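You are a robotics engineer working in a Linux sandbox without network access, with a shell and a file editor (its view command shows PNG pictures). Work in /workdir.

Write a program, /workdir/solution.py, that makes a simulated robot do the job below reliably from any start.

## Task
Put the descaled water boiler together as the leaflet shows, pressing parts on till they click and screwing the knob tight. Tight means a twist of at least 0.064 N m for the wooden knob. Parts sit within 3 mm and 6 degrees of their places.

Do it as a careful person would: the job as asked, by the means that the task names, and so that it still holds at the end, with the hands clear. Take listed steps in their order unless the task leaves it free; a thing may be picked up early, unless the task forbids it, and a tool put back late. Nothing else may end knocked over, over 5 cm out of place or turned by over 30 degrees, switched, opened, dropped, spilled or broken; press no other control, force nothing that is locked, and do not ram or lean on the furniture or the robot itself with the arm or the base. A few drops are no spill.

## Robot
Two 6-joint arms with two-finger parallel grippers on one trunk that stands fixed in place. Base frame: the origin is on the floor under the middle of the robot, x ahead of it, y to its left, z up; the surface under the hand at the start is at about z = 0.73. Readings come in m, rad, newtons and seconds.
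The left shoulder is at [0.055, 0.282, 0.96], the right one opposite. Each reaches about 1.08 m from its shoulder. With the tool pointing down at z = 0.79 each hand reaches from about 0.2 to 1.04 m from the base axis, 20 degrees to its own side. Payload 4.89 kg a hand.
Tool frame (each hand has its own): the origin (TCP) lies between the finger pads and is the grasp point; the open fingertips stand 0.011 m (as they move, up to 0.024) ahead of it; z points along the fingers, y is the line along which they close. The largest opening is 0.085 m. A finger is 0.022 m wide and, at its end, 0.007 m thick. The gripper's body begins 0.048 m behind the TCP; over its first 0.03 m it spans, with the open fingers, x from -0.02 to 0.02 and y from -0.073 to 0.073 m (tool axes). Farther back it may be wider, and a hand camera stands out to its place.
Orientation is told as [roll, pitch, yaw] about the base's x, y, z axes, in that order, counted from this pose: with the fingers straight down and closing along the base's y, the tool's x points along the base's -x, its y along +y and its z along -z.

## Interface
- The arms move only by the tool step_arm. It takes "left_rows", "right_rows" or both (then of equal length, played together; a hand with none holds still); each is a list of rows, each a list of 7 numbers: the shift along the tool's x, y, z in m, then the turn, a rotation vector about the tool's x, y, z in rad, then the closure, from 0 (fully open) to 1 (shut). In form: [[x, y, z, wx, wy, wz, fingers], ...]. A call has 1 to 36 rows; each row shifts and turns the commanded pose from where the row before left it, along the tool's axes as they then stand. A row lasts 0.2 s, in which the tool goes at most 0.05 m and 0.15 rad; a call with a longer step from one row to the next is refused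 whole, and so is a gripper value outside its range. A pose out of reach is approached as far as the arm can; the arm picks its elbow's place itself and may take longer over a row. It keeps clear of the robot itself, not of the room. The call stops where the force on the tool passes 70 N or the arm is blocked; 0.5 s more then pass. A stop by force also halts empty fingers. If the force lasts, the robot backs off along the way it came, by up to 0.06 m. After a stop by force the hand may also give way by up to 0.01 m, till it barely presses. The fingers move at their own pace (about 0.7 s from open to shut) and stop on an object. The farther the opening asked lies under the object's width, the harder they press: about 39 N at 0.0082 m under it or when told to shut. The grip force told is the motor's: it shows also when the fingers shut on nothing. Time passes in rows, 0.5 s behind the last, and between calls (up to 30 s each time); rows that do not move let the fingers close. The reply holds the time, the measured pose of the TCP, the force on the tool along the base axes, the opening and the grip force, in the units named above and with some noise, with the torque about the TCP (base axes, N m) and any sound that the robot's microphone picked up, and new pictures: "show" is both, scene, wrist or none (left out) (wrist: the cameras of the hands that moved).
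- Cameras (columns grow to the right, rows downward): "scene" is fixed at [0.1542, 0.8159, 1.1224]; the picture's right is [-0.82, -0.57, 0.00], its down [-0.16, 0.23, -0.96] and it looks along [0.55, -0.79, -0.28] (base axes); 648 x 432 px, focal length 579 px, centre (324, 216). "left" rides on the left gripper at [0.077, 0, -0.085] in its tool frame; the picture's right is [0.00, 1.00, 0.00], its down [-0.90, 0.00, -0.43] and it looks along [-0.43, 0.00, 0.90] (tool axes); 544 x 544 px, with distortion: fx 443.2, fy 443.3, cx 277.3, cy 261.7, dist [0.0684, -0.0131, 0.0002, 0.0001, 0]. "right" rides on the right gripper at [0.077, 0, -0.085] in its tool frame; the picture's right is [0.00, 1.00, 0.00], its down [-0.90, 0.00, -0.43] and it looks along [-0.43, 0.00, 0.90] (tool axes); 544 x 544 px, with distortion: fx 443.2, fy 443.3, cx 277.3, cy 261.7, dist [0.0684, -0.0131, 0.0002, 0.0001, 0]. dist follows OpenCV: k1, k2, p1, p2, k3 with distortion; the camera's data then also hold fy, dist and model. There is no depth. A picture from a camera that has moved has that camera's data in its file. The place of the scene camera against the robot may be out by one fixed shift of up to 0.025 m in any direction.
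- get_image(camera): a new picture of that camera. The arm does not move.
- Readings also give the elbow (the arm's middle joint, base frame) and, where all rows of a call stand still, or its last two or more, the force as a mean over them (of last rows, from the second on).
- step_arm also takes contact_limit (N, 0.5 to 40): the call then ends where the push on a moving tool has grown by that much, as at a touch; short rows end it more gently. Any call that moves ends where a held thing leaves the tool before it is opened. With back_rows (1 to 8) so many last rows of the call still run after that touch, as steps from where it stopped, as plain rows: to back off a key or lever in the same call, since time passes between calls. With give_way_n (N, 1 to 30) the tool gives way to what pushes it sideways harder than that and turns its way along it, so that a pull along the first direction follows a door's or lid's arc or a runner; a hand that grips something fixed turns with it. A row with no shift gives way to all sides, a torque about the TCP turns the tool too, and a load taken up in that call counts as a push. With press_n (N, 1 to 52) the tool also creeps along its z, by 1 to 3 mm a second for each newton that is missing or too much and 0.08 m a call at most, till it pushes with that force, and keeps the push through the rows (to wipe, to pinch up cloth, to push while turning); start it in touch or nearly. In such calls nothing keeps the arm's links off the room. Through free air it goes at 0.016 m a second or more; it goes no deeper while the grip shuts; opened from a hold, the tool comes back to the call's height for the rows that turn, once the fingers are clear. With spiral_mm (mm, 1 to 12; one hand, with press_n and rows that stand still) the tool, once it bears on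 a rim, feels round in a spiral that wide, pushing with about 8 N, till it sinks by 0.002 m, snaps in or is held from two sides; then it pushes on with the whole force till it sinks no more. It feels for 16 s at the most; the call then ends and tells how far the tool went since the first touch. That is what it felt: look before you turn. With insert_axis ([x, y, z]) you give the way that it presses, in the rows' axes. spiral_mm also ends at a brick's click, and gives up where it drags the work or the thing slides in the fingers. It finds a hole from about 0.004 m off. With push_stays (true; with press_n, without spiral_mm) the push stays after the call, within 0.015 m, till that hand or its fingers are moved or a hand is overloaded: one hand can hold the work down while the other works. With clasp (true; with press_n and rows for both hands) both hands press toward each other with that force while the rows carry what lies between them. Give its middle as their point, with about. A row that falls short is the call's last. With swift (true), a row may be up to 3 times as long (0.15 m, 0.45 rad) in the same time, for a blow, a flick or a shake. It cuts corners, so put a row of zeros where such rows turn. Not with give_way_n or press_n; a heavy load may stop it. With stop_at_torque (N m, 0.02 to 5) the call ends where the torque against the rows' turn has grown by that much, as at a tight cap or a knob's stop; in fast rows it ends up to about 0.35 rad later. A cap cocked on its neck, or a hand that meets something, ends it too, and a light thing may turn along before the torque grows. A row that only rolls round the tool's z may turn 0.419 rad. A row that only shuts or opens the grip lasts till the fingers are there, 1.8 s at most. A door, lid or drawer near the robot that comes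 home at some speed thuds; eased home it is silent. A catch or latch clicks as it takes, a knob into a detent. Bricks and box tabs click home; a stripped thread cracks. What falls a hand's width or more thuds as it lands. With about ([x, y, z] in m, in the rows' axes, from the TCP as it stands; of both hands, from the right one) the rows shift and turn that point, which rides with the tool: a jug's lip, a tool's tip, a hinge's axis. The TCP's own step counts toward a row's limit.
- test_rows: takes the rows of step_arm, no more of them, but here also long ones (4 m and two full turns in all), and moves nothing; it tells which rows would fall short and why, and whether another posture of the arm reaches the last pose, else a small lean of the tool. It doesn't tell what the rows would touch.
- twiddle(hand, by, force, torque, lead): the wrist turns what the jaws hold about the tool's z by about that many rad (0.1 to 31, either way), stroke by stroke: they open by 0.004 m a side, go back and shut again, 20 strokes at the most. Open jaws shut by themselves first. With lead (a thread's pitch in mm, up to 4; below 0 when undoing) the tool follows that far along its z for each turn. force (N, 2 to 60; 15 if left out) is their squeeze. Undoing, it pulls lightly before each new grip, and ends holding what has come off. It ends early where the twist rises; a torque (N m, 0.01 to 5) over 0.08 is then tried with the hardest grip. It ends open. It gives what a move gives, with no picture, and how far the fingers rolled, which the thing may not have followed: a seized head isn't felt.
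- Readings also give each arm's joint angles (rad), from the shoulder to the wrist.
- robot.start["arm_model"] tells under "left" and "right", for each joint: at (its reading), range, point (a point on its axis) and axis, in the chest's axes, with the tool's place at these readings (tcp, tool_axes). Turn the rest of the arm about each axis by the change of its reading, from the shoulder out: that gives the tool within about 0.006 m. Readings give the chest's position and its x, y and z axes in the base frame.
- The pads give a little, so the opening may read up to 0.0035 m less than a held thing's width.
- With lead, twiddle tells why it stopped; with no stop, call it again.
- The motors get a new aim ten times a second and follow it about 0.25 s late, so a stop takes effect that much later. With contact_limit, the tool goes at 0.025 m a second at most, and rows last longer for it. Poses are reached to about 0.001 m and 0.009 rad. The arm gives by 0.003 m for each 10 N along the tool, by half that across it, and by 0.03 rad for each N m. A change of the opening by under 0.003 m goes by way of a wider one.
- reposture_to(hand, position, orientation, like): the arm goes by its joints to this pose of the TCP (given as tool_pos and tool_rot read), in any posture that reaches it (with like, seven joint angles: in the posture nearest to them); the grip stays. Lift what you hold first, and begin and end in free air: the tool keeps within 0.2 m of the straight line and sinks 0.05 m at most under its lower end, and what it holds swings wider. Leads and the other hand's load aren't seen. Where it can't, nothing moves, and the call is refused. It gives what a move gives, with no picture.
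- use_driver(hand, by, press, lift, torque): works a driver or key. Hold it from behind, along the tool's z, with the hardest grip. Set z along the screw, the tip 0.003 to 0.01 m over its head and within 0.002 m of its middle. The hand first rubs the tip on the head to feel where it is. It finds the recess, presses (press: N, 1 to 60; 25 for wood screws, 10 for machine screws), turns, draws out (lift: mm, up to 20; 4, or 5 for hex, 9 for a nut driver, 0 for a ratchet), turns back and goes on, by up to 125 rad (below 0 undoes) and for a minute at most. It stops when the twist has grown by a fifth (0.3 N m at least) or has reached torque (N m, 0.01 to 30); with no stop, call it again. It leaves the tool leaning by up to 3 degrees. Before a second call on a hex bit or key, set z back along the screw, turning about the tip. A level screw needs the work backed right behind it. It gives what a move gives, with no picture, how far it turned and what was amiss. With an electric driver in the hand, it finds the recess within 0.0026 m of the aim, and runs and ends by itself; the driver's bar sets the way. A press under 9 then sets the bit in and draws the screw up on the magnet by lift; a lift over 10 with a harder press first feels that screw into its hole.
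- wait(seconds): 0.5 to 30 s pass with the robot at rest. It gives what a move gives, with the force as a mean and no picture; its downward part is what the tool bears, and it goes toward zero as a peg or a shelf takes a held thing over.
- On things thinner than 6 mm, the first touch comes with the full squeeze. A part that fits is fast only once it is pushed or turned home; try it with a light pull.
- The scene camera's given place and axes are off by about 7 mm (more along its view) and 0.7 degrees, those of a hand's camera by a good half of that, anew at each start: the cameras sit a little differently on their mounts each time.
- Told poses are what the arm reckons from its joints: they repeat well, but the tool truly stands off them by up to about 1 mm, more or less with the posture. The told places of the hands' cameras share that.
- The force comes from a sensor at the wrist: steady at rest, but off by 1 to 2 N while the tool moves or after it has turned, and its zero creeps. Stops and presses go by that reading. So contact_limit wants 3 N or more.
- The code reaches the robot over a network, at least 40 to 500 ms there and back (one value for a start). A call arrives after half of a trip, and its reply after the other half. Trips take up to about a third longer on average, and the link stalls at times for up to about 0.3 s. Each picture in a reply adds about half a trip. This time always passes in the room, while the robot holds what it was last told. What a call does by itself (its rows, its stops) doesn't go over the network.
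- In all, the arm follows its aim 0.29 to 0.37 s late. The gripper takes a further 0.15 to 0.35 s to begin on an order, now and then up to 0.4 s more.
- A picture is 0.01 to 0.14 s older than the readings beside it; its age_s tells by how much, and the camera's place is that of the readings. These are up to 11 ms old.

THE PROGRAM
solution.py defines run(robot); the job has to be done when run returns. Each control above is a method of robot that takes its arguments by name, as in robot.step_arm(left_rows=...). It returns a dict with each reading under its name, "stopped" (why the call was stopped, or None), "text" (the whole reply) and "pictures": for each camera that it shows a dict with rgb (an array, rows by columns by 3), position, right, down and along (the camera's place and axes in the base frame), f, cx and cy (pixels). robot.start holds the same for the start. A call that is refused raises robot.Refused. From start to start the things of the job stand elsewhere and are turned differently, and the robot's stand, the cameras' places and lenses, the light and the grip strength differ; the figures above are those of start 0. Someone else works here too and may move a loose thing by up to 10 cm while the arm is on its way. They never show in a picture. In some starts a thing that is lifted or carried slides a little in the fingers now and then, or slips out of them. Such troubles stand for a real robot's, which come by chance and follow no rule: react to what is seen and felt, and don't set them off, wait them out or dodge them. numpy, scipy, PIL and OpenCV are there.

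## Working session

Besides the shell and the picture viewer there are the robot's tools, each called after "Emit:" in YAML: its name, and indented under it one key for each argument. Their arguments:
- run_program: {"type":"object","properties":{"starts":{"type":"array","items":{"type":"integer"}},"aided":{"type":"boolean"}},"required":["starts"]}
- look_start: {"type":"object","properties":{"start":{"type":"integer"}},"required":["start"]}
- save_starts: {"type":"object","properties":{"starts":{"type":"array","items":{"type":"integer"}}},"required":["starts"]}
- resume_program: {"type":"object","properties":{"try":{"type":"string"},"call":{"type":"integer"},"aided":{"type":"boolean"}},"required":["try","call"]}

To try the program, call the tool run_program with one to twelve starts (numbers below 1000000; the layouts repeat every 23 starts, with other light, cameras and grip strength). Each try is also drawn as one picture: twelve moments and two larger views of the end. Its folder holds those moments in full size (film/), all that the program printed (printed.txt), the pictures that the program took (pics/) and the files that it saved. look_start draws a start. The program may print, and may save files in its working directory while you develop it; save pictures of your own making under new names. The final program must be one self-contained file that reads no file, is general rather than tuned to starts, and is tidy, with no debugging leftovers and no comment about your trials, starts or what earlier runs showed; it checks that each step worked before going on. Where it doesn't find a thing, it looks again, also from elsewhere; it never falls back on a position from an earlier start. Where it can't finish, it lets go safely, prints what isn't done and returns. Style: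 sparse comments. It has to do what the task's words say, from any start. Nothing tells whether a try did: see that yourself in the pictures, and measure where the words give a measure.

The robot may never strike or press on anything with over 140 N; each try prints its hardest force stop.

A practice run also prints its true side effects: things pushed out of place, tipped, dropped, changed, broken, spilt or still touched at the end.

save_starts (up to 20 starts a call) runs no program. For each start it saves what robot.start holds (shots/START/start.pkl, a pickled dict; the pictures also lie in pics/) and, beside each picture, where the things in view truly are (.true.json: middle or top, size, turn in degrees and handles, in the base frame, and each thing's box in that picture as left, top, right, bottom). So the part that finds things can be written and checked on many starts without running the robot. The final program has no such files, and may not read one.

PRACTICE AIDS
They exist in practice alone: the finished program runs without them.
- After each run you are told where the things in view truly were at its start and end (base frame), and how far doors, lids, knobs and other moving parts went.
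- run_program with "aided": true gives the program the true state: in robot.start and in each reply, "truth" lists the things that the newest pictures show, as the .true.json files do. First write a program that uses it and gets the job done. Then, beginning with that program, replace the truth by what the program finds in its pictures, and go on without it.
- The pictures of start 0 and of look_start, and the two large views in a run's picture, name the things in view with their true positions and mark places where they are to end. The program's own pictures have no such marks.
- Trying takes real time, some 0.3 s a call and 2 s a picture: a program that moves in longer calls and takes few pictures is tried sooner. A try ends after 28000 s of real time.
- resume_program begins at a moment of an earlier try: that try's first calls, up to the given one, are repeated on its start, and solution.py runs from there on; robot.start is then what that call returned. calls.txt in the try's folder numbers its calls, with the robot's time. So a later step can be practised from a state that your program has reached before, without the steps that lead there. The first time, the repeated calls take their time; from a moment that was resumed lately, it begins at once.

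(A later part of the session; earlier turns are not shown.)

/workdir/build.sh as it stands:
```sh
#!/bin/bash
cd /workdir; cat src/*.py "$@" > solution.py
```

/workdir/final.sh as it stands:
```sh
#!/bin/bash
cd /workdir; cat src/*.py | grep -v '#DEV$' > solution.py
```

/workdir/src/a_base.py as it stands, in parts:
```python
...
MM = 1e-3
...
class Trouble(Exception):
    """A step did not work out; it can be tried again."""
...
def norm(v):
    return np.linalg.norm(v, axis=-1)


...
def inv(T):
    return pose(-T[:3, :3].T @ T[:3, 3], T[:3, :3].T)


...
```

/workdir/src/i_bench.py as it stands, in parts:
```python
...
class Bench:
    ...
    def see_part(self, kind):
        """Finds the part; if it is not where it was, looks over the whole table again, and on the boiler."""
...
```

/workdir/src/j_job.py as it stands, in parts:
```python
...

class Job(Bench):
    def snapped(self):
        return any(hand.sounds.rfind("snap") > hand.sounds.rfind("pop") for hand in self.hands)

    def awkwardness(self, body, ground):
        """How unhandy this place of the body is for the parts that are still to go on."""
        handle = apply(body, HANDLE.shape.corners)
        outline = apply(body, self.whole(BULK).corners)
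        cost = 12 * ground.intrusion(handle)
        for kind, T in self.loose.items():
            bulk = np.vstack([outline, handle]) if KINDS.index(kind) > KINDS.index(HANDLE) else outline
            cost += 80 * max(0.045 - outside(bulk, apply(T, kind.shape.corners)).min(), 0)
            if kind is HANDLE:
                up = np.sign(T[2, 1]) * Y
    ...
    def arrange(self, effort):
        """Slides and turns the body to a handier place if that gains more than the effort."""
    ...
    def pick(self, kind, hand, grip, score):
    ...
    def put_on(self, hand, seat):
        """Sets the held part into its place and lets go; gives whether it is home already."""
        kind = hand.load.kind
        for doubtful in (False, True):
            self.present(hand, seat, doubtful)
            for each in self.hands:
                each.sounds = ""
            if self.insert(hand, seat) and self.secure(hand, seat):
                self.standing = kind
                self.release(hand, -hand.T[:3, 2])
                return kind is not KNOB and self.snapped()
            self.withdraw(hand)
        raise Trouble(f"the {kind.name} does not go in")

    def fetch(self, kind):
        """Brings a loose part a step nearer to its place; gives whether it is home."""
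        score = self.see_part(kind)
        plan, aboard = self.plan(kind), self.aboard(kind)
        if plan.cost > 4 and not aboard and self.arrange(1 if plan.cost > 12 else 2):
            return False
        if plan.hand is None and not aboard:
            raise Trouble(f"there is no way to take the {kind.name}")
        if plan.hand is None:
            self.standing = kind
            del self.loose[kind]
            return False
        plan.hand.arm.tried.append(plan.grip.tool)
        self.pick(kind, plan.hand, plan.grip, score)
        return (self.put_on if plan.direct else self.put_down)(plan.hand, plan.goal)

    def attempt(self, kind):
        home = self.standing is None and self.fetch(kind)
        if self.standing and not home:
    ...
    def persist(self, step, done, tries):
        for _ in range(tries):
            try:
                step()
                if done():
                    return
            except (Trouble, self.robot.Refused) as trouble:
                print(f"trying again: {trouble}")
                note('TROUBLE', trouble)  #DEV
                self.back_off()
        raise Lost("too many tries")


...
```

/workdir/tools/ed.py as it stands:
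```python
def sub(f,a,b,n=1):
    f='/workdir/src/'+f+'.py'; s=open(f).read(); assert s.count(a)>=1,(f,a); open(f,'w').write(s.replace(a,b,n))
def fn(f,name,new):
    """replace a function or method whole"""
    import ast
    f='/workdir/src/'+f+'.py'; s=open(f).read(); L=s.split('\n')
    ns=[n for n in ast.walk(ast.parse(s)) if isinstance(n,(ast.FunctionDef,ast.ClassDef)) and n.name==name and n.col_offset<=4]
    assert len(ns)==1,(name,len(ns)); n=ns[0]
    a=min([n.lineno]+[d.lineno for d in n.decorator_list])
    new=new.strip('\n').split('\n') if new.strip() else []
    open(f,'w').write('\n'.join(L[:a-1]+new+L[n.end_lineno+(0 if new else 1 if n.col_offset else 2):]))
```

```bash
cd /workdir && cat > /tmp/e.py <<'EOF'
from ed import *
fn('j_job','fetch','''    def fetch(self, kind):
        """Brings a loose part a step nearer to its place; gives whether it is home."""
        self.listen()
        score = self.see_part(kind)
        plan, aboard = self.plan(kind), self.aboard(kind)
        if plan.cost > 4 and not aboard and self.arrange(1 if plan.cost > 12 else 2):
            return False
        if plan.hand is None:
            off = inv(self.body @ kind.seat) @ self.loose[kind]
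            if not aboard or norm(off[:2, 3]) > 4 * MM or off[2, 2] < 0.95:
                raise Trouble(f"there is no way to take the {kind.name}")
            self.standing = kind
            del self.loose[kind]
            return False
        plan.hand.arm.tried.append(plan.grip.tool)
        self.pick(kind, plan.hand, plan.grip, score)
        return (self.put_on if plan.direct else self.put_down)(plan.hand, plan.goal)
''')
sub('j_job','''            for each in self.hands:
                each.sounds = ""
''','''            self.listen()
''')
sub('j_job','''class Job(Bench):
    def snapped(self):''','''class Job(Bench):
    def listen(self):
        for hand in self.hands:
            hand.sounds = ""

    def snapped(self):''')
sub('j_job','except (Trouble, self.robot.Refused) as trouble:','except (Trouble, ValueError, self.robot.Refused) as trouble:')
EOF
./py /tmp/e.py && grep -n "listen\|ValueError" src/j_job.py && ./final.sh && python3 tools/lint.py; ./build.sh dev/rec.py; sed -n '/def fetch/,/def back_off/p' src/j_job.py
```

```text
10:    def listen(self):
340:            self.listen()
350:        self.listen()
394:            except (Trouble, ValueError, self.robot.Refused) as trouble:
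unused def run 1831
undefined top block
undefined top r
undefined top n
undefined top i
1844 lines; longest 130 over 130: []
    def fetch(self, kind):
        """Brings a loose part a step nearer to its place; gives whether it is home."""
        self.listen()
        score = self.see_part(kind)
        plan, aboard = self.plan(kind), self.aboard(kind)
        if plan.cost > 4 and not aboard and self.arrange(1 if plan.cost > 12 else 2):
            return False
        if plan.hand is None:
            off = inv(self.body @ kind.seat) @ self.loose[kind]
            if not aboard or norm(off[:2, 3]) > 4 * MM or off[2, 2] < 0.95:
                raise Trouble(f"there is no way to take the {kind.name}")
            self.standing = kind
            del self.loose[kind]
            return False
        plan.hand.arm.tried.append(plan.grip.tool)
        self.pick(kind, plan.hand, plan.grip, score)
        return (self.put_on if plan.direct else self.put_down)(plan.hand, plan.goal)

    def attempt(self, kind):
        home = self.standing is None and self.fetch(kind)
        if self.standing and not home:
            home = self.screw() if kind is KNOB else self.press(kind)
        placed, self.standing = self.standing, None
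        if home:
            self.fitted.append(kind)
            for hand in self.hands:
                hand.arm.tried = []
        elif placed:
            raise Trouble(f"the {kind.name} did not go home")

    def back_off(self):
```

```bash
cd /workdir && cat src/e_fit.py src/d_view.py
```

```text
# ---------------------------------------------------------------- fitting shapes to pictures

UNITS = np.repeat([MM, DEG], 3)
FLAT = (10, 10, 0.01, 0.01, 0.01, 10)
LEVEL = (5, 5, 2, 0.01, 0.01, 10)
LOOSE = (5, 5, 2, 4, 4, 10)
PROPPED = (5, 5, 4, 6, 6, 10)


def edge_terms(view, shape, T, reach, others=()):
    """World points on the shape's edges, pixels per metre across them, their offsets and how clear they are."""
    pts, uv, normals = view.edges_of(shape, T, others)
    world = apply(T, pts)
    rate = ((view.project(world + 0.1 * MM * np.eye(3)[:, None]) - uv) * normals).sum(-1).T / (0.1 * MM)
    return (world, rate, *view.find_edges(uv, normals, reach))


def leverage(world, rate, at):
    return np.hstack([rate @ at[:3, :3], np.cross(world - at[:3, 3], rate) @ at[:3, :3]]) * UNITS


def nudge(x):
    return pose(x[:3] * MM, rot(x[3:] * DEG))


def robust_step(J, offsets, clear, reach, spread, gone):
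    prior, x = 1 / np.array(spread, float) ** 2, np.zeros(len(gone))
    for scale in (0.6, 0.4, 0.3):
        w = clear / (1 + ((offsets - J @ x) / (scale * reach)) ** 2)
        x = np.linalg.solve(J.T @ (J * w[:, None]) + np.diag(prior), J.T @ (w * offsets) - prior * gone)
    return x


def refine(shape, T, views, spread, reaches=(5, 3, 2, 1.5), others=(), at=None):
    """The pose near T that fits the edges best; spread (mm, degrees) is how free it is along and about the axes of at."""
    at = pose(apply(T, shape.middle)) if at is None else at
    gone = np.zeros(6)
    for reach in reaches:
        world, rate, offsets, clear = map(np.concatenate, zip(*(edge_terms(v, shape, T, reach, others) for v in views)))
        x = robust_step(leverage(world, rate, at), offsets, clear / (1 + len(clear) / (80 * len(views))), reach, spread, gone)
        gone += x
        T = at @ nudge(x) @ inv(at) @ T
    return T


def calibrate(views, body=None, reaches=(8, 5, 3, 2, 1.5)):
    """Fits the camera's mount to the finger pads and, along with its pose, to the body."""
    mount, gone = views[0].mount, np.r_[np.zeros(6), views[0].mount.offset[:3, 3] / MM, rotvec(views[0].mount.offset) / DEG]
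    for reach in reaches:
        terms = []
        for view in views:
            view.screens = []
            world, rate, offsets, clear = edge_terms(view, pad_shape(view.gap), view.tool, reach)
            terms.append((np.hstack([np.zeros((len(world), 6)), -leverage(world, rate, view.T)]), offsets, clear))
            view.between_fingers(view.tool, view.gap)
            if body is not None:
                world, rate, offsets, clear = edge_terms(view, BODY, body, reach)
                terms.append((np.hstack([leverage(world, rate, body), -leverage(world, rate, view.T)]), offsets, clear))
        x = robust_step(*map(np.concatenate, zip(*terms)), reach, (10, 10, 0.2, 0.03, 0.03, 10, 2, 2, 2, 0.1, 0.1, 0.1), gone)
        gone += x
        mount.offset = mount.offset @ nudge(x[6:])
        body = None if body is None else body @ nudge(x[:6])
    return body


def support(shape, T, views, others=()):
    """The share of the shape's edges that the pictures show."""
    _, _, offsets, clear = map(np.concatenate, zip(*(edge_terms(v, shape, T, 2, others) for v in views)))
    return (clear * np.exp(-(offsets / 1.3) ** 2)).sum() / (len(clear) + 10)


def scan(shape, T, views, span, step, others=(), axes=(X, Y)):
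    """The best shift of a placed shape along two axes within span, and its score."""
    line = np.arange(-round(span / step), round(span / step) + 1) * step
    shifts = box(line, line, [0])[:, :2] @ np.array(axes)
    total, count = np.zeros(len(shifts)), 8
    for view in views:
        pts, _, normals = view.edges_of(shape, T, others)
        if len(pts):
            skip = len(pts) // 70 + 1
            world, normals = apply(T, pts[::skip]), normals[::skip]
            slack = int(np.clip(round(0.7 * step * view.focal[0] / norm(world[0] - view.eye)), 1, 8))
            uv = np.clip(np.rint(view.project(world + shifts[:, None])), 0, view.size - 1).astype(int)
            turn = np.rint(heading(normals.T) * 8 / np.pi).astype(int) % 8
            total += skip * view.ridges(slack)[turn, uv[..., 1], uv[..., 0]].sum(1) / 255
            count += skip * len(world)
    return total.max() / count, shifted(T, shifts[total.argmax()])


def best(scored, n=1):
    return [item for _, item in sorted(scored, key=lambda pair: -pair[0])[:n]]


def find_mount(views):
    """Finds where the camera sits from the finger pads, which all its pictures show alike."""
    view = views[0]
    still = View({**view.picture, "rgb": np.median([v.rgb for v in views], 0)}, Mount())
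    still.told, pads, axes = view.told, pad_shape(view.gap), view.told[:3, :3].T
    tries = [scan(pads, shifted(view.tool, depth * MM * axes[2]), [still], 0.015, 0.5 * MM, axes=axes[:2])
             for depth in range(-22, 23)]
    fits = [refine(pads, T, [still], (2, 2, 2, 0.3, 0.3, 0.3), at=view.told) for T in best(tries, 6)]
    T, = best([(support(pads, T, [still]), T) for T in fits])
    note('pads', round(support(pads, T, [still]), 2))  #DEV
    view.mount.offset = inv(view.told) @ view.tool @ inv(T) @ view.told
    calibrate(views, reaches=(3, 2, 1.5))


def resting(kind, down, yaw, xy, z):
    T = pose(R=rot(Z * yaw) @ rot(swing(down, -Z)))
    return shifted(T, [*(xy[:2] - apply(T, kind.shape.middle)[:2]), z - apply(T, kind.shape.corners)[:, 2].min()])


def identify(kind, xy, levels, views, span, others=()):
    """Tries every way the part can lie near xy; gives the best supported poses with their support."""
    fits = []
    for down in kind.rests:
        turns = 1 if kind.round and abs(down[2]) > 0.99 else 36 if kind is HANDLE else 18
        tries = [scan(kind.shape, resting(kind, down, 2 * np.pi * i / turns, xy, z), views, span, max(2 * MM, span / 9), others)
                 for i in range(turns) for z in levels]
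        for T in best(tries, 4):
            T = refine(kind.shape, T, views, FLAT, (8, 5, 4), others)
            for spread, doubt in ((LEVEL, 0), (LOOSE, 0.06)):
                fit = refine(kind.shape, T, views, spread, (6, 4, 3, 2, 1.5), others)
                fits.append((support(kind.shape, fit, views, others) - doubt, fit))
    return fits + propped(kind.shape, *best(fits), views, others)


def propped(shape, T, views, others, lean=9):
    """Fits that lean from T, as across an edge."""
    fits = []
    for a in np.arange(6) * np.pi / 3:
        _, fit = scan(shape, turned(T, lean * DEG * level(a), apply(T, shape.middle)), views, 4 * MM, MM, others)
        fit = refine(shape, fit, views, PROPPED, (8, 6, 4, 3, 2, 1.5), others)
        fits.append((support(shape, fit, views, others) - 0.1, fit))
    return fits


def askew(shape, fits, views, others):
    """Fits that lean further and further from the best of the given ones."""
    found = propped(shape, *best(fits), views, others, 24)
    for lean in (14, 6):
        found += propped(shape, *best(found), views, others, lean)
    return found


def held_pose(shape, T, at, view, others, angles=(0,)):
    """The pose of a part pinched at at, where it may have slid down from T or swung by about one of the angles."""
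    fits = []
    for slide, angle in itertools.product((0, 2.5 * MM, 5 * MM, 8 * MM), angles):
        if len(angles) > 1:
            spread, doubt = (1, 1, 1, 0.3, 3, 0.3), 0.04 * (slide > 0) + 0.004 * abs(angle)
        else:
            spread, doubt = ((1, 0.3, 1, 0.2, 1.5, 0.3), 0.14 + 8 * slide) if slide else ((1, 0.3, 0.4, 0.2, 0.7, 0.3), 0)
        start = shifted(turned(T, angle * DEG * at[:3, 1], at[:3, 3]), -slide * Z)
        fit = refine(shape, start, [view], spread, (6, 4, 3, 2, 1.5), others, at)
        fits.append((support(shape, fit, [view], others) - doubt, fit))
    return best(fits)[0]


def near_seat(kind, seat, views, others):
    """Fits of a part that has come down on its seat or beside it."""
    span = 0.055 if kind is LID else 0.02
    tries = [scan(kind.shape, shifted(seat, up * Z), views, span, 1.5 * MM, others) for up in np.linspace(0, kind.entry, 7)]
    places = [refine(kind.shape, T, views, LOOSE, (6, 4, 3, 2, 1.5), others) for T in best(tries, 3)]
    fits = [(support(kind.shape, T, views, others), T) for T in places]
    return fits + propped(kind.shape, *best(fits), views, others)


# ---------------------------------------------------------------- finding things

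def likeness(view, tint):
    """For each pixel, how well it matches a tint."""
    red, blue, leeway, lighter = tint
    rgb = cv2.blur(view.rgb, (3, 3))
    r, g, b = np.log(rgb.astype(np.float32) + 5).transpose(2, 0, 1)
    like = np.exp(-((r - g - red) ** 2 + (b - g - blue) ** 2) / leeway ** 2)
    if lighter > 0:
        like *= np.clip((b - np.log(cv2.medianBlur(rgb[..., 2], 151) + np.float32(5))) / 0.3, 0, 1)
    if lighter < 0:
        like *= np.clip((np.percentile(g, 75) - g - 0.6) / 0.5, 0, 1)
    return like


def table_map(views, images, z, screens, step=3 * MM):
    """Points at height z and the mean of what the images show there (nan where unseen)."""
    pts = np.dstack(np.meshgrid(np.arange(0.25, 1.05, step), np.arange(-0.7, 0.7, step), z, indexing="ij"))
    total, count = np.zeros((2, *pts.shape[:2]))
    for view, image in zip(views, images):
        free = view.free.copy()
        for screen in screens:
            free[view.silhouette(*screen) > 0] = 0
        uv = view.project(pts)
        seen = view.shows(uv) & (sample(free, uv) > 0)
        total += sample(image, uv) * seen
        count += seen
    return pts, total / np.where(count > 0, count + 0.2, np.nan)


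def peaks(pts, values, apart, count):
    top = (values == ndimage.maximum_filter(values, 2 * int(apart) + 1)) & (values > 0.015)
    return best(zip(values[top], pts[top]), count)


def outside(polygon, pts):
    """How far the points lie outside the convex hull of the polygon's corners, seen from above."""
    sides = ConvexHull(polygon[:, :2]).equations
    return (pts[..., :2] @ sides[:, :2].T + sides[:, 2]).max(-1)


def find_table(views):
    pts, like = table_map(views, [likeness(v, (0.09, -0.33, 0.2, 0)) for v in views], TABLE, (), 6 * MM)
    patches, _ = ndimage.label(ndimage.binary_opening(like > 0.4, iterations=2))
    return pts[patches == np.bincount(patches[patches > 0]).argmax()]


def candidates(kind, views, z, screens, area, likely):
    """Spots of the part's colour and size within area, those near the likely region first."""
    pts, like = table_map(views, [likeness(v, kind.tint) for v in views], z, screens)
    like, cells = np.nan_to_num(like) * (outside(np.vstack([area, likely]), pts) < 0.04), kind.size / (3 * MM)
    blobs = ndimage.gaussian_filter(like, 0.35 * cells) - 1.3 * ndimage.gaussian_filter(like, 1.2 * cells)
    return peaks(pts, blobs * np.interp(outside(likely, pts), (0.03, 0.15), (1, 0.4)), cells, 8)


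def colour_match(kind, T, views):
    shares = []
    for view in views:
        inside = view.silhouette(kind.shape, T) * view.free > 0
        shares.append(likeness(view, kind.tint)[inside].sum() / (inside.sum() + 1))
    return min(np.mean(shares) / 0.25, 1)


def seeing(views, point, screens, count=3):
    """The nearest views that show the point."""
    def shown(view):
        return view.shows(view.project(point), 15) and not any(
            shape.hides(apply(inv(T), [point]), apply(inv(T), view.eye))[0] for shape, T in (*screens, *view.screens))
    return best([(-norm(v.eye - point), v) for v in views if shown(v)], count)


def find_boards(views, screens):
    bluish = [np.clip(2 * likeness(v, (-0.1, 0.02, 0.25, 0)), 0, 1) * 2 - 1 for v in views]
    pts, like = table_map(views, bluish, BOARD_TOP, screens, 5 * MM)
    like, grid = np.float32(np.nan_to_num(like)), box(*[np.arange(-44, 45) * 5] * 2, [0])
    yaws, scores = np.arange(-44, 45, 2) * DEG, []
    for yaw in yaws:
        beyond = (abs(grid @ rot(Z * yaw))[:, :2] - (135, 145)).max(1).reshape(89, 89)
        kernel = -np.clip(beyond / 4, -1, 1) * (abs(beyond) < 20)
        scores.append(cv2.filter2D(like, -1, kernel / abs(kernel).sum()))
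    spots = np.dstack([pts[..., :2], yaws[np.argmax(scores, 0)]])
    boards = []
    for x, y, yaw in peaks(spots, np.max(scores, 0), 50, 2):
        near = seeing(views, np.array([x, y, BOARD_TOP]), (), 4)
        T = refine(HANDLE_BOARD, pose((x, y, TABLE), rot(Z * yaw)), near, FLAT, (12, 8, 5, 3), screens)
        ways = [(shape, T @ pose(R=rot(Z * a))) for shape in (LID_BOARD, HANDLE_BOARD) for a in (0, np.pi)]
        boards += best([(support(*way, near, screens), way) for way in ways])
    return boards


def place_body(shape, T, views):
    """Finds the body's turn about an axis near T's; gives its support and pose."""
    tries = [scan(shape, T @ pose(R=rot(Z * a * DEG)), views, 2 * MM, 2 * MM) for a in range(0, 360, 4)]
    fits = [refine(shape, T, views, FLAT) for T in best(tries, 3)]
    return max(((support(shape, T, views), T) for T in fits), key=lambda pair: pair[0])


def find_body(shape, views):
    """Looks all over the table for the boiler's round outline, then for its turn."""
    found = []
    for point in box(np.arange(0.44, 0.96, 0.08), np.arange(-0.28, 0.3, 0.08), [TABLE]):
        near = best([(-norm(v.project(point + 0.1 * Z) - v.size / 2), v) for v in views], 3)
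        score, T = scan(ROUND, pose(point), near, 0.04, 4 * MM)
        found.append((score, (T, near)))
    fits = [place_body(shape, refine(ROUND, T, near, FLAT, (6, 4)), near) for T, near in best(found, 3)]
    return max(fits, key=lambda pair: pair[0])


# ---------------------------------------------------------------- pictures

SLOPE_UNIT = np.float32(5e-5)


def sample(image, uv):
    flat = np.ascontiguousarray(uv, np.float32).reshape(-1, 2)
    padded = np.vstack([flat, np.zeros((-len(flat) % 512 or 512, 2), np.float32)]).reshape(-1, 512, 2)
    out = cv2.remap(image, padded, None, cv2.INTER_LINEAR, borderMode=cv2.BORDER_REPLICATE)
    return out.reshape((-1,) + image.shape[2:])[:len(flat)].reshape(uv.shape[:-1] + image.shape[2:])


class Mount:
    """How a camera truly sits against its told place."""

    def __init__(self):
        self.offset = np.eye(4)


class View:
    def __init__(self, picture, mount):
        u, _, v = np.linalg.svd(np.column_stack([picture["right"], picture["down"], picture["along"]]))
        self.told = pose(picture["position"], u @ v)
        self.picture, self.mount = picture, mount
        self.focal = np.array([picture["f"], picture.get("fy", picture["f"])], float)
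        self.centre = np.array([picture["cx"], picture["cy"]], float)
        self.dist = np.array(picture.get("dist", np.zeros(5)), float)
        self.rgb = np.asarray(picture["rgb"], np.uint8)
        self.size = np.array(self.rgb.shape[1::-1])
        self.free = np.ones(self.rgb.shape[:2], np.uint8)
        self.screens = []
        self._slopes, self._ridges = None, {}

    def between_fingers(self, tool, gap):
        fingers = Shape(plain=finger_blocks(gap))
        self.screens = [(fingers, tool)]
        self.free = 1 - cv2.dilate(self.silhouette(fingers, tool), np.ones((9, 9), np.uint8))

    @property
    def T(self):
        return self.told @ self.mount.offset

    @property
    def eye(self):
        return self.T[:3, 3]

    @property
    def slopes(self):
        if self._slopes is None:
            log = np.log(cv2.GaussianBlur(self.rgb.astype(np.float32), (0, 0), 0.7) + 25)
            self._slopes = [np.int16(cv2.Sobel(log, cv2.CV_32F, dx, 1 - dx, scale=1 / 8) / SLOPE_UNIT) for dx in (1, 0)]
        return self._slopes

    def pixels(self, q):
        x, y = (q[..., i] / np.maximum(q[..., 2], 0.01) for i in (0, 1))
        k1, k2, p1, p2, k3 = self.dist
        r2 = np.minimum(x * x + y * y, 1.5)
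        k = 1 + r2 * (k1 + r2 * (k2 + r2 * k3))
        return np.stack([x * k + 2 * p1 * x * y + p2 * (r2 + 2 * x * x),
                         y * k + 2 * p2 * x * y + p1 * (r2 + 2 * y * y)], -1) * self.focal + self.centre

    def project(self, pts):
        return self.pixels(apply(inv(self.T), pts))

    def shows(self, uv, margin=4):
        return ((uv > margin) & (uv < self.size - 1 - margin)).all(-1)

    def silhouette(self, shape, T):
        mask = np.zeros(self.rgb.shape[:2], np.uint8)
        for piece in shape.pieces:
            uv = np.clip(self.project(apply(T, piece)), -4000, 4000)
            cv2.fillConvexPoly(mask, cv2.convexHull(np.int32(uv * 8)), 1, shift=3)
        return mask

    def edges_of(self, shape, T, others=()):
        """The visible edge points of a placed shape: in its frame, in pixels, and their pixel normals."""
        pts, tans = shape.outline(apply(inv(T), self.eye))
        world = apply(T, pts)
        uv = self.project(world)
        seen = self.shows(uv)
        for other, place in (*self.screens, *others):
            if other is not shape:
                seen &= ~other.hides(apply(inv(place), world), apply(inv(place), self.eye))
        pts, uv = pts[seen], uv[seen]
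        along = unit(self.project(apply(T, pts + 0.1 * MM * tans[seen])) - uv)
        return pts, uv, np.column_stack([-along[:, 1], along[:, 0]])

    def contrast(self, uv, normals):
        gx, gy = (sample(g, uv) * SLOPE_UNIT for g in self.slopes)
        nx, ny = normals[..., :1], normals[..., 1:]
        return np.maximum(norm(gx * nx + gy * ny) - 0.5 * norm(gy * nx - gx * ny), 0)

    def find_edges(self, uv, normals, reach):
        """Offset along each normal to the likeliest edge in the picture, and how clear it is."""
        steps = np.arange(-np.ceil(reach) - 1, np.ceil(reach) + 1.1)
        along = np.column_stack([normals[:, 1], -normals[:, 0]])[:, None]
        line = uv[:, None] + steps[:, None] * normals[:, None]
        c = sum(self.contrast(line + s * along, normals[:, None]) for s in (-1, 0, 1)) / 3
        before, mid, after = c[:, :-2], c[:, 1:-1], c[:, 2:]
        clear = mid ** 2 / (mid ** 2 + 0.03 ** 2)
        merit = clear * mid ** 0.3 * np.exp(-(steps[1:-1] / reach) ** 2) * (mid >= before) * (mid > after)
        at = np.arange(len(uv)), merit.argmax(1)
        bend = np.minimum(before[at] - 2 * mid[at] + after[at], -1e-9)
        fine = np.clip(0.5 * (before[at] - after[at]) / bend, -0.5, 0.5)
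        return steps[1:-1][at[1]] + fine, clear[at] * (merit[at] > 0)

    def ridges(self, slack):
        """For eight directions, how clear an edge runs within slack pixels of each pixel."""
        if not self._ridges:
            (gx, gy), maps = (g * SLOPE_UNIT for g in self.slopes), []
            for a in np.arange(8) * np.pi / 8:
                nx, ny = np.float32(level(a)[:2])
                c = np.maximum(norm(gx * nx + gy * ny) - 0.5 * norm(gy * nx - gx * ny), 0)
                before, after = (np.roll(c, (round(s * ny), round(s * nx)), (0, 1)) for s in (-1, 1))
                maps.append(np.uint8(np.minimum(1000 * c, 255) * (c >= before) * (c >= after)))
            self._ridges[0] = np.array(maps)
        if slack not in self._ridges:
            disc = cv2.getStructuringElement(cv2.MORPH_ELLIPSE, (2 * slack + 1,) * 2)
            clear = np.uint8(255 - 255 / (1 + (np.arange(256) / (20 + 8 * slack)) ** 2))
            maps = np.array([cv2.GaussianBlur(clear[cv2.dilate(m, disc)], (0, 0), 0.5 * slack) for m in self._ridges[0]])
            maps[:, [0, -1]] = maps[:, :, [0, -1]] = 60
            self._ridges = {0: self._ridges[0], **dict(list(self._ridges.items())[-1:]), slack: maps}
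        return self._ridges[slack]
```

Emit:
run_program:
  starts: [119,120,121,122,123,124,125,126]

```text
start 119: the program ran to its end; ended at 733 s after 262 calls; force stops 0; side effects: none; picture: runs/031_start119/film.png
truly, at the start (base frame, m): water boiler body middle [0.66, 0.027, 0.8], turned -92.0 degrees; scale filter middle [0.745, 0.44, 0.739], turned -108.0 degrees; steam tube middle [0.602, 0.192, 0.789], turned -83.0 degrees; water boiler handle middle [0.63, -0.175, 0.75], turned -93.0 degrees; switch cover middle [0.6, -0.283, 0.747], turned -115.0 degrees; lamp lens middle [0.705, -0.036, 0.737], turned 173.0 degrees; water boiler lid middle [0.796, 0.229, 0.756], turned -77.0 degrees; wooden knob middle [0.566, 0.334, 0.749], turned -102.0 degrees; boiler handle board middle [0.643, -0.228, 0.738], turned -93.0 degrees; boiler lid board middle [0.661, 0.289, 0.744], turned -83.0 degrees; cup middle [0.914, -0.117, 0.767], turned -86.0 degrees; kettle lid middle [1.04, -0.306, 0.924], turned to -0.0 degrees (shut 0.0, open 82.0); saucer middle [0.913, -0.1, 0.741], turned -90.0 degrees
truly, at the end (base frame, m): water boiler body middle [0.631, 0.049, 0.8], turned -160.0 degrees; water boiler handle middle [0.538, 0.015, 0.807], turned -161.0 degrees; switch cover middle [0.532, 0.013, 0.872], turned 20.0 degrees; lamp lens middle [0.561, 0.023, 0.872], turned 19.0 degrees; water boiler lid middle [0.632, 0.049, 0.882], turned -117.0 degrees; wooden knob middle [0.632, 0.049, 0.903], turned -135.0 degrees
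truly, parts that move: kettle lid turns from 0 (shut) to 82 (open) degrees: -0 at the start, -0 to -0 on the way, -0 at the end
fitted 7 pics 71 cpu 65

start 120: the program ran to its end; ended at 826 s after 249 calls; force stops 0; side effects: none; picture: runs/031_start120/film.png
truly, at the start (base frame, m): water boiler body middle [0.692, -0.075, 0.8], turned 43.0 degrees; scale filter middle [0.573, 0.358, 0.737], turned -145.0 degrees; steam tube middle [0.566, 0.106, 0.789], turned -89.0 degrees; water boiler handle middle [0.645, -0.297, 0.75], turned -96.0 degrees; switch cover middle [0.63, -0.381, 0.747], turned -164.0 degrees; lamp lens middle [0.63, -0.466, 0.748], turned -79.0 degrees; water boiler lid middle [0.66, 0.143, 0.756], turned 19.0 degrees; wooden knob middle [0.526, 0.146, 0.749], turned 114.0 degrees; boiler handle board middle [0.654, -0.351, 0.738], turned -96.0 degrees; boiler lid board middle [0.635, 0.197, 0.744], turned -89.0 degrees; cup middle [0.914, -0.217, 0.767], turned -86.0 degrees; kettle lid middle [1.04, -0.406, 0.924], turned to -0.0 degrees (shut 0.0, open 82.0); saucer middle [0.913, -0.2, 0.741], turned -90.0 degrees
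truly, at the end (base frame, m): water boiler body middle [0.606, -0.085, 0.8], turned 34.0 degrees; water boiler lid middle [0.605, -0.086, 0.882], turned -23.0 degrees; wooden knob middle [0.605, -0.086, 0.903], turned 73.0 degrees
truly, parts that move: kettle lid turns from 0 (shut) to 82 (open) degrees: -0 at the start, -0 to -0 on the way, -0 at the end; kettle switch turns from 0 (shut) to 14 (open) degrees: 0 at the start, 0 to 0 on the way, 0 at the end
fitted 7 pics 68 cpu 62

start 121: the program ran to its end; ended at 772 s after 279 calls; force stops 0; side effects: none; picture: runs/031_start121/film.png
truly, at the start (base frame, m): water boiler body middle [0.731, 0.023, 0.8], turned -97.0 degrees; scale filter middle [0.816, 0.211, 0.742], turned -47.0 degrees; steam tube middle [0.68, 0.21, 0.789], turned -92.0 degrees; water boiler handle middle [0.678, -0.191, 0.75], turned -93.0 degrees; switch cover middle [0.709, -0.409, 0.738], turned -168.0 degrees; lamp lens middle [0.804, -0.334, 0.748], turned 124.0 degrees; water boiler lid middle [0.836, 0.355, 0.756], turned 176.0 degrees; wooden knob middle [0.764, 0.105, 0.741], turned 79.0 degrees; boiler lid board middle [0.753, 0.298, 0.744], turned -92.0 degrees; boiler handle board middle [0.69, -0.244, 0.738], turned -93.0 degrees
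truly, at the end (base frame, m): water boiler body middle [0.648, 0.028, 0.8], turned -132.0 degrees; water boiler handle middle [0.582, -0.045, 0.807], turned -132.0 degrees; switch cover middle [0.578, -0.05, 0.872], turned -132.0 degrees; lamp lens middle [0.598, -0.027, 0.872], turned 172.0 degrees; water boiler lid middle [0.649, 0.029, 0.882], turned 133.0 degrees; wooden knob middle [0.649, 0.029, 0.903], turned 142.0 degrees
truly, parts that move: kettle lid turns from 0 (shut) to 82 (open) degrees: -0 at the start, -0 to -0 on the way, -0 at the end
fitted 7 pics 81 cpu 79

start 122: the program ran to its end; ended at 726 s after 234 calls; force stops 0; side effects: none; picture: runs/031_start122/film.png
truly, at the start (base frame, m): water boiler body middle [0.686, 0.029, 0.8], turned -76.0 degrees; scale filter middle [0.728, 0.143, 0.739], turned 94.0 degrees; steam tube middle [0.635, 0.21, 0.789], turned -90.0 degrees; water boiler handle middle [0.689, -0.188, 0.75], turned -90.0 degrees; switch cover middle [0.698, -0.308, 0.747], turned 162.0 degrees; lamp lens middle [0.849, -0.358, 0.74], turned 8.0 degrees; water boiler lid middle [0.592, 0.401, 0.756], turned 125.0 degrees; wooden knob middle [0.781, 0.246, 0.749], turned -145.0 degrees; boiler lid board middle [0.705, 0.3, 0.744], turned -90.0 degrees; boiler handle board middle [0.705, -0.24, 0.738], turned -90.0 degrees
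truly, at the end (base frame, m): water boiler body middle [0.659, 0.001, 0.8], turned -145.0 degrees; water boiler handle middle [0.578, -0.055, 0.807], turned -145.0 degrees; switch cover middle [0.573, -0.059, 0.872], turned 35.0 degrees; lamp lens middle [0.598, -0.041, 0.872], turned 43.0 degrees; water boiler lid middle [0.66, 0.002, 0.882], turned 85.0 degrees; wooden knob middle [0.66, 0.002, 0.903], turned -164.0 degrees
truly, parts that move: kettle lid turns from 0 (shut) to 82 (open) degrees: -0 at the start, -0 to -0 on the way, -0 at the end
fitted 7 pics 70 cpu 82

start 123: the program ran to its end; ended at 391 s after 188 calls; force stops 0; side effects: none; picture: runs/031_start123/film.png
truly, at the start (base frame, m): water boiler body middle [0.597, -0.032, 0.8], turned -14.0 degrees; scale filter middle [0.62, 0.169, 0.742], turned 155.0 degrees; steam tube middle [0.479, 0.129, 0.789], turned -88.0 degrees; water boiler handle middle [0.564, -0.227, 0.75], turned -91.0 degrees; switch cover middle [0.419, -0.279, 0.738], turned 87.0 degrees; lamp lens middle [0.601, -0.307, 0.748], turned -56.0 degrees; water boiler lid middle [0.441, 0.301, 0.756], turned 139.0 degrees; wooden knob middle [0.7, 0.105, 0.741], turned -158.0 degrees; boiler handle board middle [0.579, -0.279, 0.738], turned -91.0 degrees; cup middle [0.814, -0.167, 0.767], turned -86.0 degrees; boiler lid board middle [0.545, 0.222, 0.744], turned -88.0 degrees; saucer middle [0.813, -0.15, 0.741], turned -90.0 degrees; kettle lid middle [0.94, -0.356, 0.924], turned to -0.0 degrees (shut 0.0, open 82.0); silver sachet middle [0.783, -0.005, 0.733]; water boiler leaflet middle [0.927, 0.21, 0.863], turned -88.0 degrees
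truly, at the end (base frame, m): water boiler body middle [0.597, -0.032, 0.8], turned -14.0 degrees; steam tube middle [0.479, 0.129, 0.789], turned -88.0 degrees; water boiler handle middle [0.564, -0.227, 0.75], turned -91.0 degrees; switch cover middle [0.419, -0.279, 0.738], turned 87.0 degrees; lamp lens middle [0.601, -0.307, 0.748], turned -56.0 degrees; water boiler lid middle [0.441, 0.301, 0.756], turned 139.0 degrees; wooden knob middle [0.7, 0.105, 0.741], turned -158.0 degrees
truly, parts that move: kettle lid turns from 0 (shut) to 82 (open) degrees: -0 at the start, -0 to -0 on the way, -0 at the end; kettle switch turns from 0 (shut) to 14 (open) degrees: 0 at the start, 0 to 0 on the way, 0 at the end
trying again: the scale filter did not go home
giving up: the scale filter is not to be found; not fitted: scale filter, steam tube, handle, switch cover, lamp lens, lid, knob
fitted 0 pics 90 cpu 114

start 124: the program ran to its end; ended at 877 s after 303 calls; force stops 0; side effects: none; picture: runs/031_start124/film.png
truly, at the start (base frame, m): water boiler body middle [0.617, 0.072, 0.8], turned -84.0 degrees; scale filter middle [0.593, 0.21, 0.742], turned 11.0 degrees; steam tube middle [0.476, 0.251, 0.789], turned -87.0 degrees; water boiler handle middle [0.54, -0.155, 0.75], turned -95.0 degrees; switch cover middle [0.401, -0.047, 0.743], turned -12.0 degrees; lamp lens middle [0.64, -0.146, 0.748], turned 41.0 degrees; water boiler lid middle [0.565, 0.42, 0.756], turned -91.0 degrees; wooden knob middle [0.533, 0.271, 0.749], turned 81.0 degrees; boiler lid board middle [0.541, 0.345, 0.744], turned -87.0 degrees; boiler handle board middle [0.551, -0.208, 0.738], turned -95.0 degrees; cup middle [0.814, -0.067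, 0.767], turned -86.0 degrees; saucer middle [0.813, -0.05, 0.741], turned -90.0 degrees; silver sachet middle [0.787, 0.098, 0.733]
truly, at the end (base frame, m): water boiler body middle [0.617, 0.073, 0.8], turned -90.0 degrees; water boiler handle middle [0.617, -0.025, 0.807], turned -90.0 degrees; switch cover middle [0.617, -0.031, 0.872], turned 90.0 degrees; lamp lens middle [0.617, -0.001, 0.872], turned 86.0 degrees; water boiler lid middle [0.617, 0.075, 0.882], turned -137.0 degrees; wooden knob middle [0.617, 0.075, 0.903], turned 56.0 degrees; boiler lid board middle [0.541, 0.345, 0.744], turned -87.0 degrees
truly, parts that move: kettle lid turns from 0 (shut) to 82 (open) degrees: -0 at the start, -0 to -0 on the way, -0 at the end; kettle switch turns from 0 (shut) to 14 (open) degrees: 0 at the start, 0 to 0 on the way, 0 at the end
fitted 7 pics 116 cpu 212

start 125: the program ran to its end; ended at 648 s after 220 calls; force stops 0; side effects: none; picture: runs/031_start125/film.png
truly, at the start (base frame, m): water boiler body middle [0.661, 0.088, 0.8], turned 25.0 degrees; scale filter middle [0.725, 0.305, 0.742], turned 24.0 degrees; steam tube middle [0.569, 0.28, 0.789], turned -94.0 degrees; water boiler handle middle [0.632, -0.171, 0.75], turned -81.0 degrees; switch cover middle [0.726, -0.231, 0.747], turned -85.0 degrees; lamp lens middle [0.54, -0.283, 0.748], turned -120.0 degrees; water boiler lid middle [0.604, 0.434, 0.756], turned 139.0 degrees; wooden knob middle [0.685, 0.283, 0.749], turned -129.0 degrees; boiler handle board middle [0.656, -0.22, 0.738], turned -81.0 degrees; boiler lid board middle [0.646, 0.364, 0.744], turned -94.0 degrees; cup middle [0.914, -0.067, 0.767], turned -86.0 degrees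; saucer middle [0.913, -0.05, 0.741], turned -90.0 degrees; kettle lid middle [1.04, -0.256, 0.924], turned to -0.0 degrees (shut 0.0, open 82.0)
truly, at the end (base frame, m): water boiler body middle [0.661, 0.091, 0.8], turned -133.0 degrees; water boiler handle middle [0.594, 0.019, 0.807], turned -133.0 degrees; switch cover middle [0.59, 0.015, 0.872], turned -133.0 degrees; lamp lens middle [0.611, 0.036, 0.872], turned -73.0 degrees; water boiler lid middle [0.662, 0.092, 0.882], turned 110.0 degrees; wooden knob middle [0.662, 0.092, 0.903], turned -142.0 degrees
truly, parts that move: kettle lid turns from 0 (shut) to 82 (open) degrees: -0 at the start, -0 to -0 on the way, -0 at the end; kettle switch turns from 0 (shut) to 14 (open) degrees: 0 at the start, 0 to 0 on the way, 0 at the end
fitted 7 pics 67 cpu 61

start 126: the program ran to its end; ended at 761 s after 269 calls; force stops 0; side effects: none; picture: runs/031_start126/film.png
truly, at the start (base frame, m): water boiler body middle [0.736, 0.104, 0.8], turned 82.0 degrees; scale filter middle [0.793, 0.455, 0.737], turned -88.0 degrees; steam tube middle [0.576, 0.3, 0.789], turned -90.0 degrees; water boiler handle middle [0.625, -0.101, 0.75], turned -91.0 degrees; switch cover middle [0.795, -0.235, 0.739], turned 94.0 degrees; lamp lens middle [0.509, 0.045, 0.737], turned -17.0 degrees; water boiler lid middle [0.666, 0.517, 0.756], turned -96.0 degrees; wooden knob middle [0.764, 0.261, 0.749], turned 80.0 degrees; boiler lid board middle [0.645, 0.39, 0.744], turned -90.0 degrees; boiler handle board middle [0.64, -0.153, 0.738], turned -91.0 degrees; water boiler leaflet middle [1.006, 0.361, 0.863], turned -90.0 degrees; cup middle [0.914, -0.017, 0.767], turned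 -86.0 degrees
truly, at the end (base frame, m): water boiler body middle [0.691, 0.11, 0.8], turned -164.0 degrees; water boiler handle middle [0.596, 0.083, 0.807], turned -164.0 degrees; switch cover middle [0.591, 0.081, 0.872], turned -164.0 degrees; lamp lens middle [0.619, 0.089, 0.872], turned 20.0 degrees; water boiler lid middle [0.692, 0.11, 0.882], turned -124.0 degrees; wooden knob middle [0.692, 0.11, 0.903], turned 70.0 degrees; boiler lid board middle [0.645, 0.391, 0.744], turned -90.0 degrees
truly, parts that move: kettle lid turns from 0 (shut) to 82 (open) degrees: -0 at the start, -0 to -0 on the way, -0 at the end; kettle switch turns from 0 (shut) to 14 (open) degrees: 0 at the start, 0 to 0 on the way, 0 at the end
fitted 7 pics 75 cpu 78
```

```bash
cd /workdir && ./lg 31 123 | cut -c1-210 | head -150
```

```text
0 pads 0.81
0 pads 0.92
0 boards ['[ 0.5794 -0.2796  0.73  ] -0.9', '[0.545  0.2222 0.73  ] 2.4'] body 0.71 [ 0.5966 -0.032   0.73  ] -14.2
70 body 18 0.67 [ 0.3 -0.1] 0.1
93 body 21 0.7 [-0.5 -0.1] 0.2
93 awkward 1.03
101 close scale filter 24 [(0.72, 0.4), (0.66, 0.4)] 1 [0.6513 0.1544 0.7399] [154.8  68.8   0. ] 
101 direct scale filter 1.21
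101 plan ('right', array([-8.9,  0. , 66.7]), array([ 0.71,  0.  , -0.71]), array([ 0.37, -0.17, -0.91]), array([-0.83,  0.39, -0.4 ]))
117 hover 26 0.63 [-0.2 -0.1]
129 in hand 27 0.39 [ 0.6 -0.   0. ] [-0.  -0.4  0. ] 
129 body 27 0.75 [-0.1  0.2] -0.1
132 in hand 28 0.46 [ 0. -0. -0.] [ 0.  -0.8 -0. ] 
132 body 28 0.69 [0.1 0.1] 0.0
136 probe [0. 0.] [ 0.   0.2 50.3] short 35.3 
140 probe [1.2 0. ] [ 1.   0.3 50.4] short 35.3 
143 probe [0.6 1. ] [ 0.2  1.1 50.4] short 35.3 
147 probe [-0.6  1. ] [-0.8  0.7 50.3] short 35.3 
150 probe [-1.2  0. ] [-2.1  0.4 50.4] short 35.3 
154 probe [-0.6 -1. ] [-0.3 -0.7 50.4] short 35.3 
157 probe [ 0.6 -1. ] [-0.1 -1.2 50.4] short 35.3 
164 probe [2.4 0. ] [ 1.9  0.1 36.3] short 35.3 
169 rails [-0.  -1.2 -0.2]
178 body 29 0.66 [-0.  -0.1] 0.1
178 sits 29 0.22 [-0.  -0.  -7.1] 
186 push 8 -5.7 
187 TROUBLE the scale filter did not go home
194 boards ['[ 0.5807 -0.2804  0.73  ] -0.9', '[0.545  0.2218 0.73  ] 2.4'] body 0.68 [ 0.5964 -0.032   0.73  ] -14.0
255 body 48 0.44 [0.4 0.2] -0.6
255 close scale filter 48 [(0.41, 1.0), (0.33, 1.0)] 0.14 [ 0.5578 -0.0127  0.7993] [-98.6   3.   88. ] 
263 boards ['[ 0.5794 -0.2805  0.73  ] -0.8', '[0.5452 0.2218 0.73  ] 2.3'] body 0.62 [ 0.5964 -0.0319  0.73  ] -14.0
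320 body 68 0.42 [ 0.6 -0. ] -0.6
320 close scale filter 68 [(0.43, 1.0), (0.41, 1.0)] 0.26 [ 0.558  -0.0155  0.7908] [-109.4    1.2   98.1] 
328 boards ['[ 0.5801 -0.2805  0.73  ] -0.9', '[0.5448 0.2215 0.73  ] 2.5'] body 0.65 [ 0.5962 -0.032   0.73  ] -14.1
381 body 88 0.47 [0.5 0.1] -0.4
381 close scale filter 88 [(0.33, 1.0), (0.3, 1.0)] 0.17 [ 0.5583 -0.011   0.7928] [-106.7    3.9   96.3] 
381 LOST the scale filter is not to be found
```

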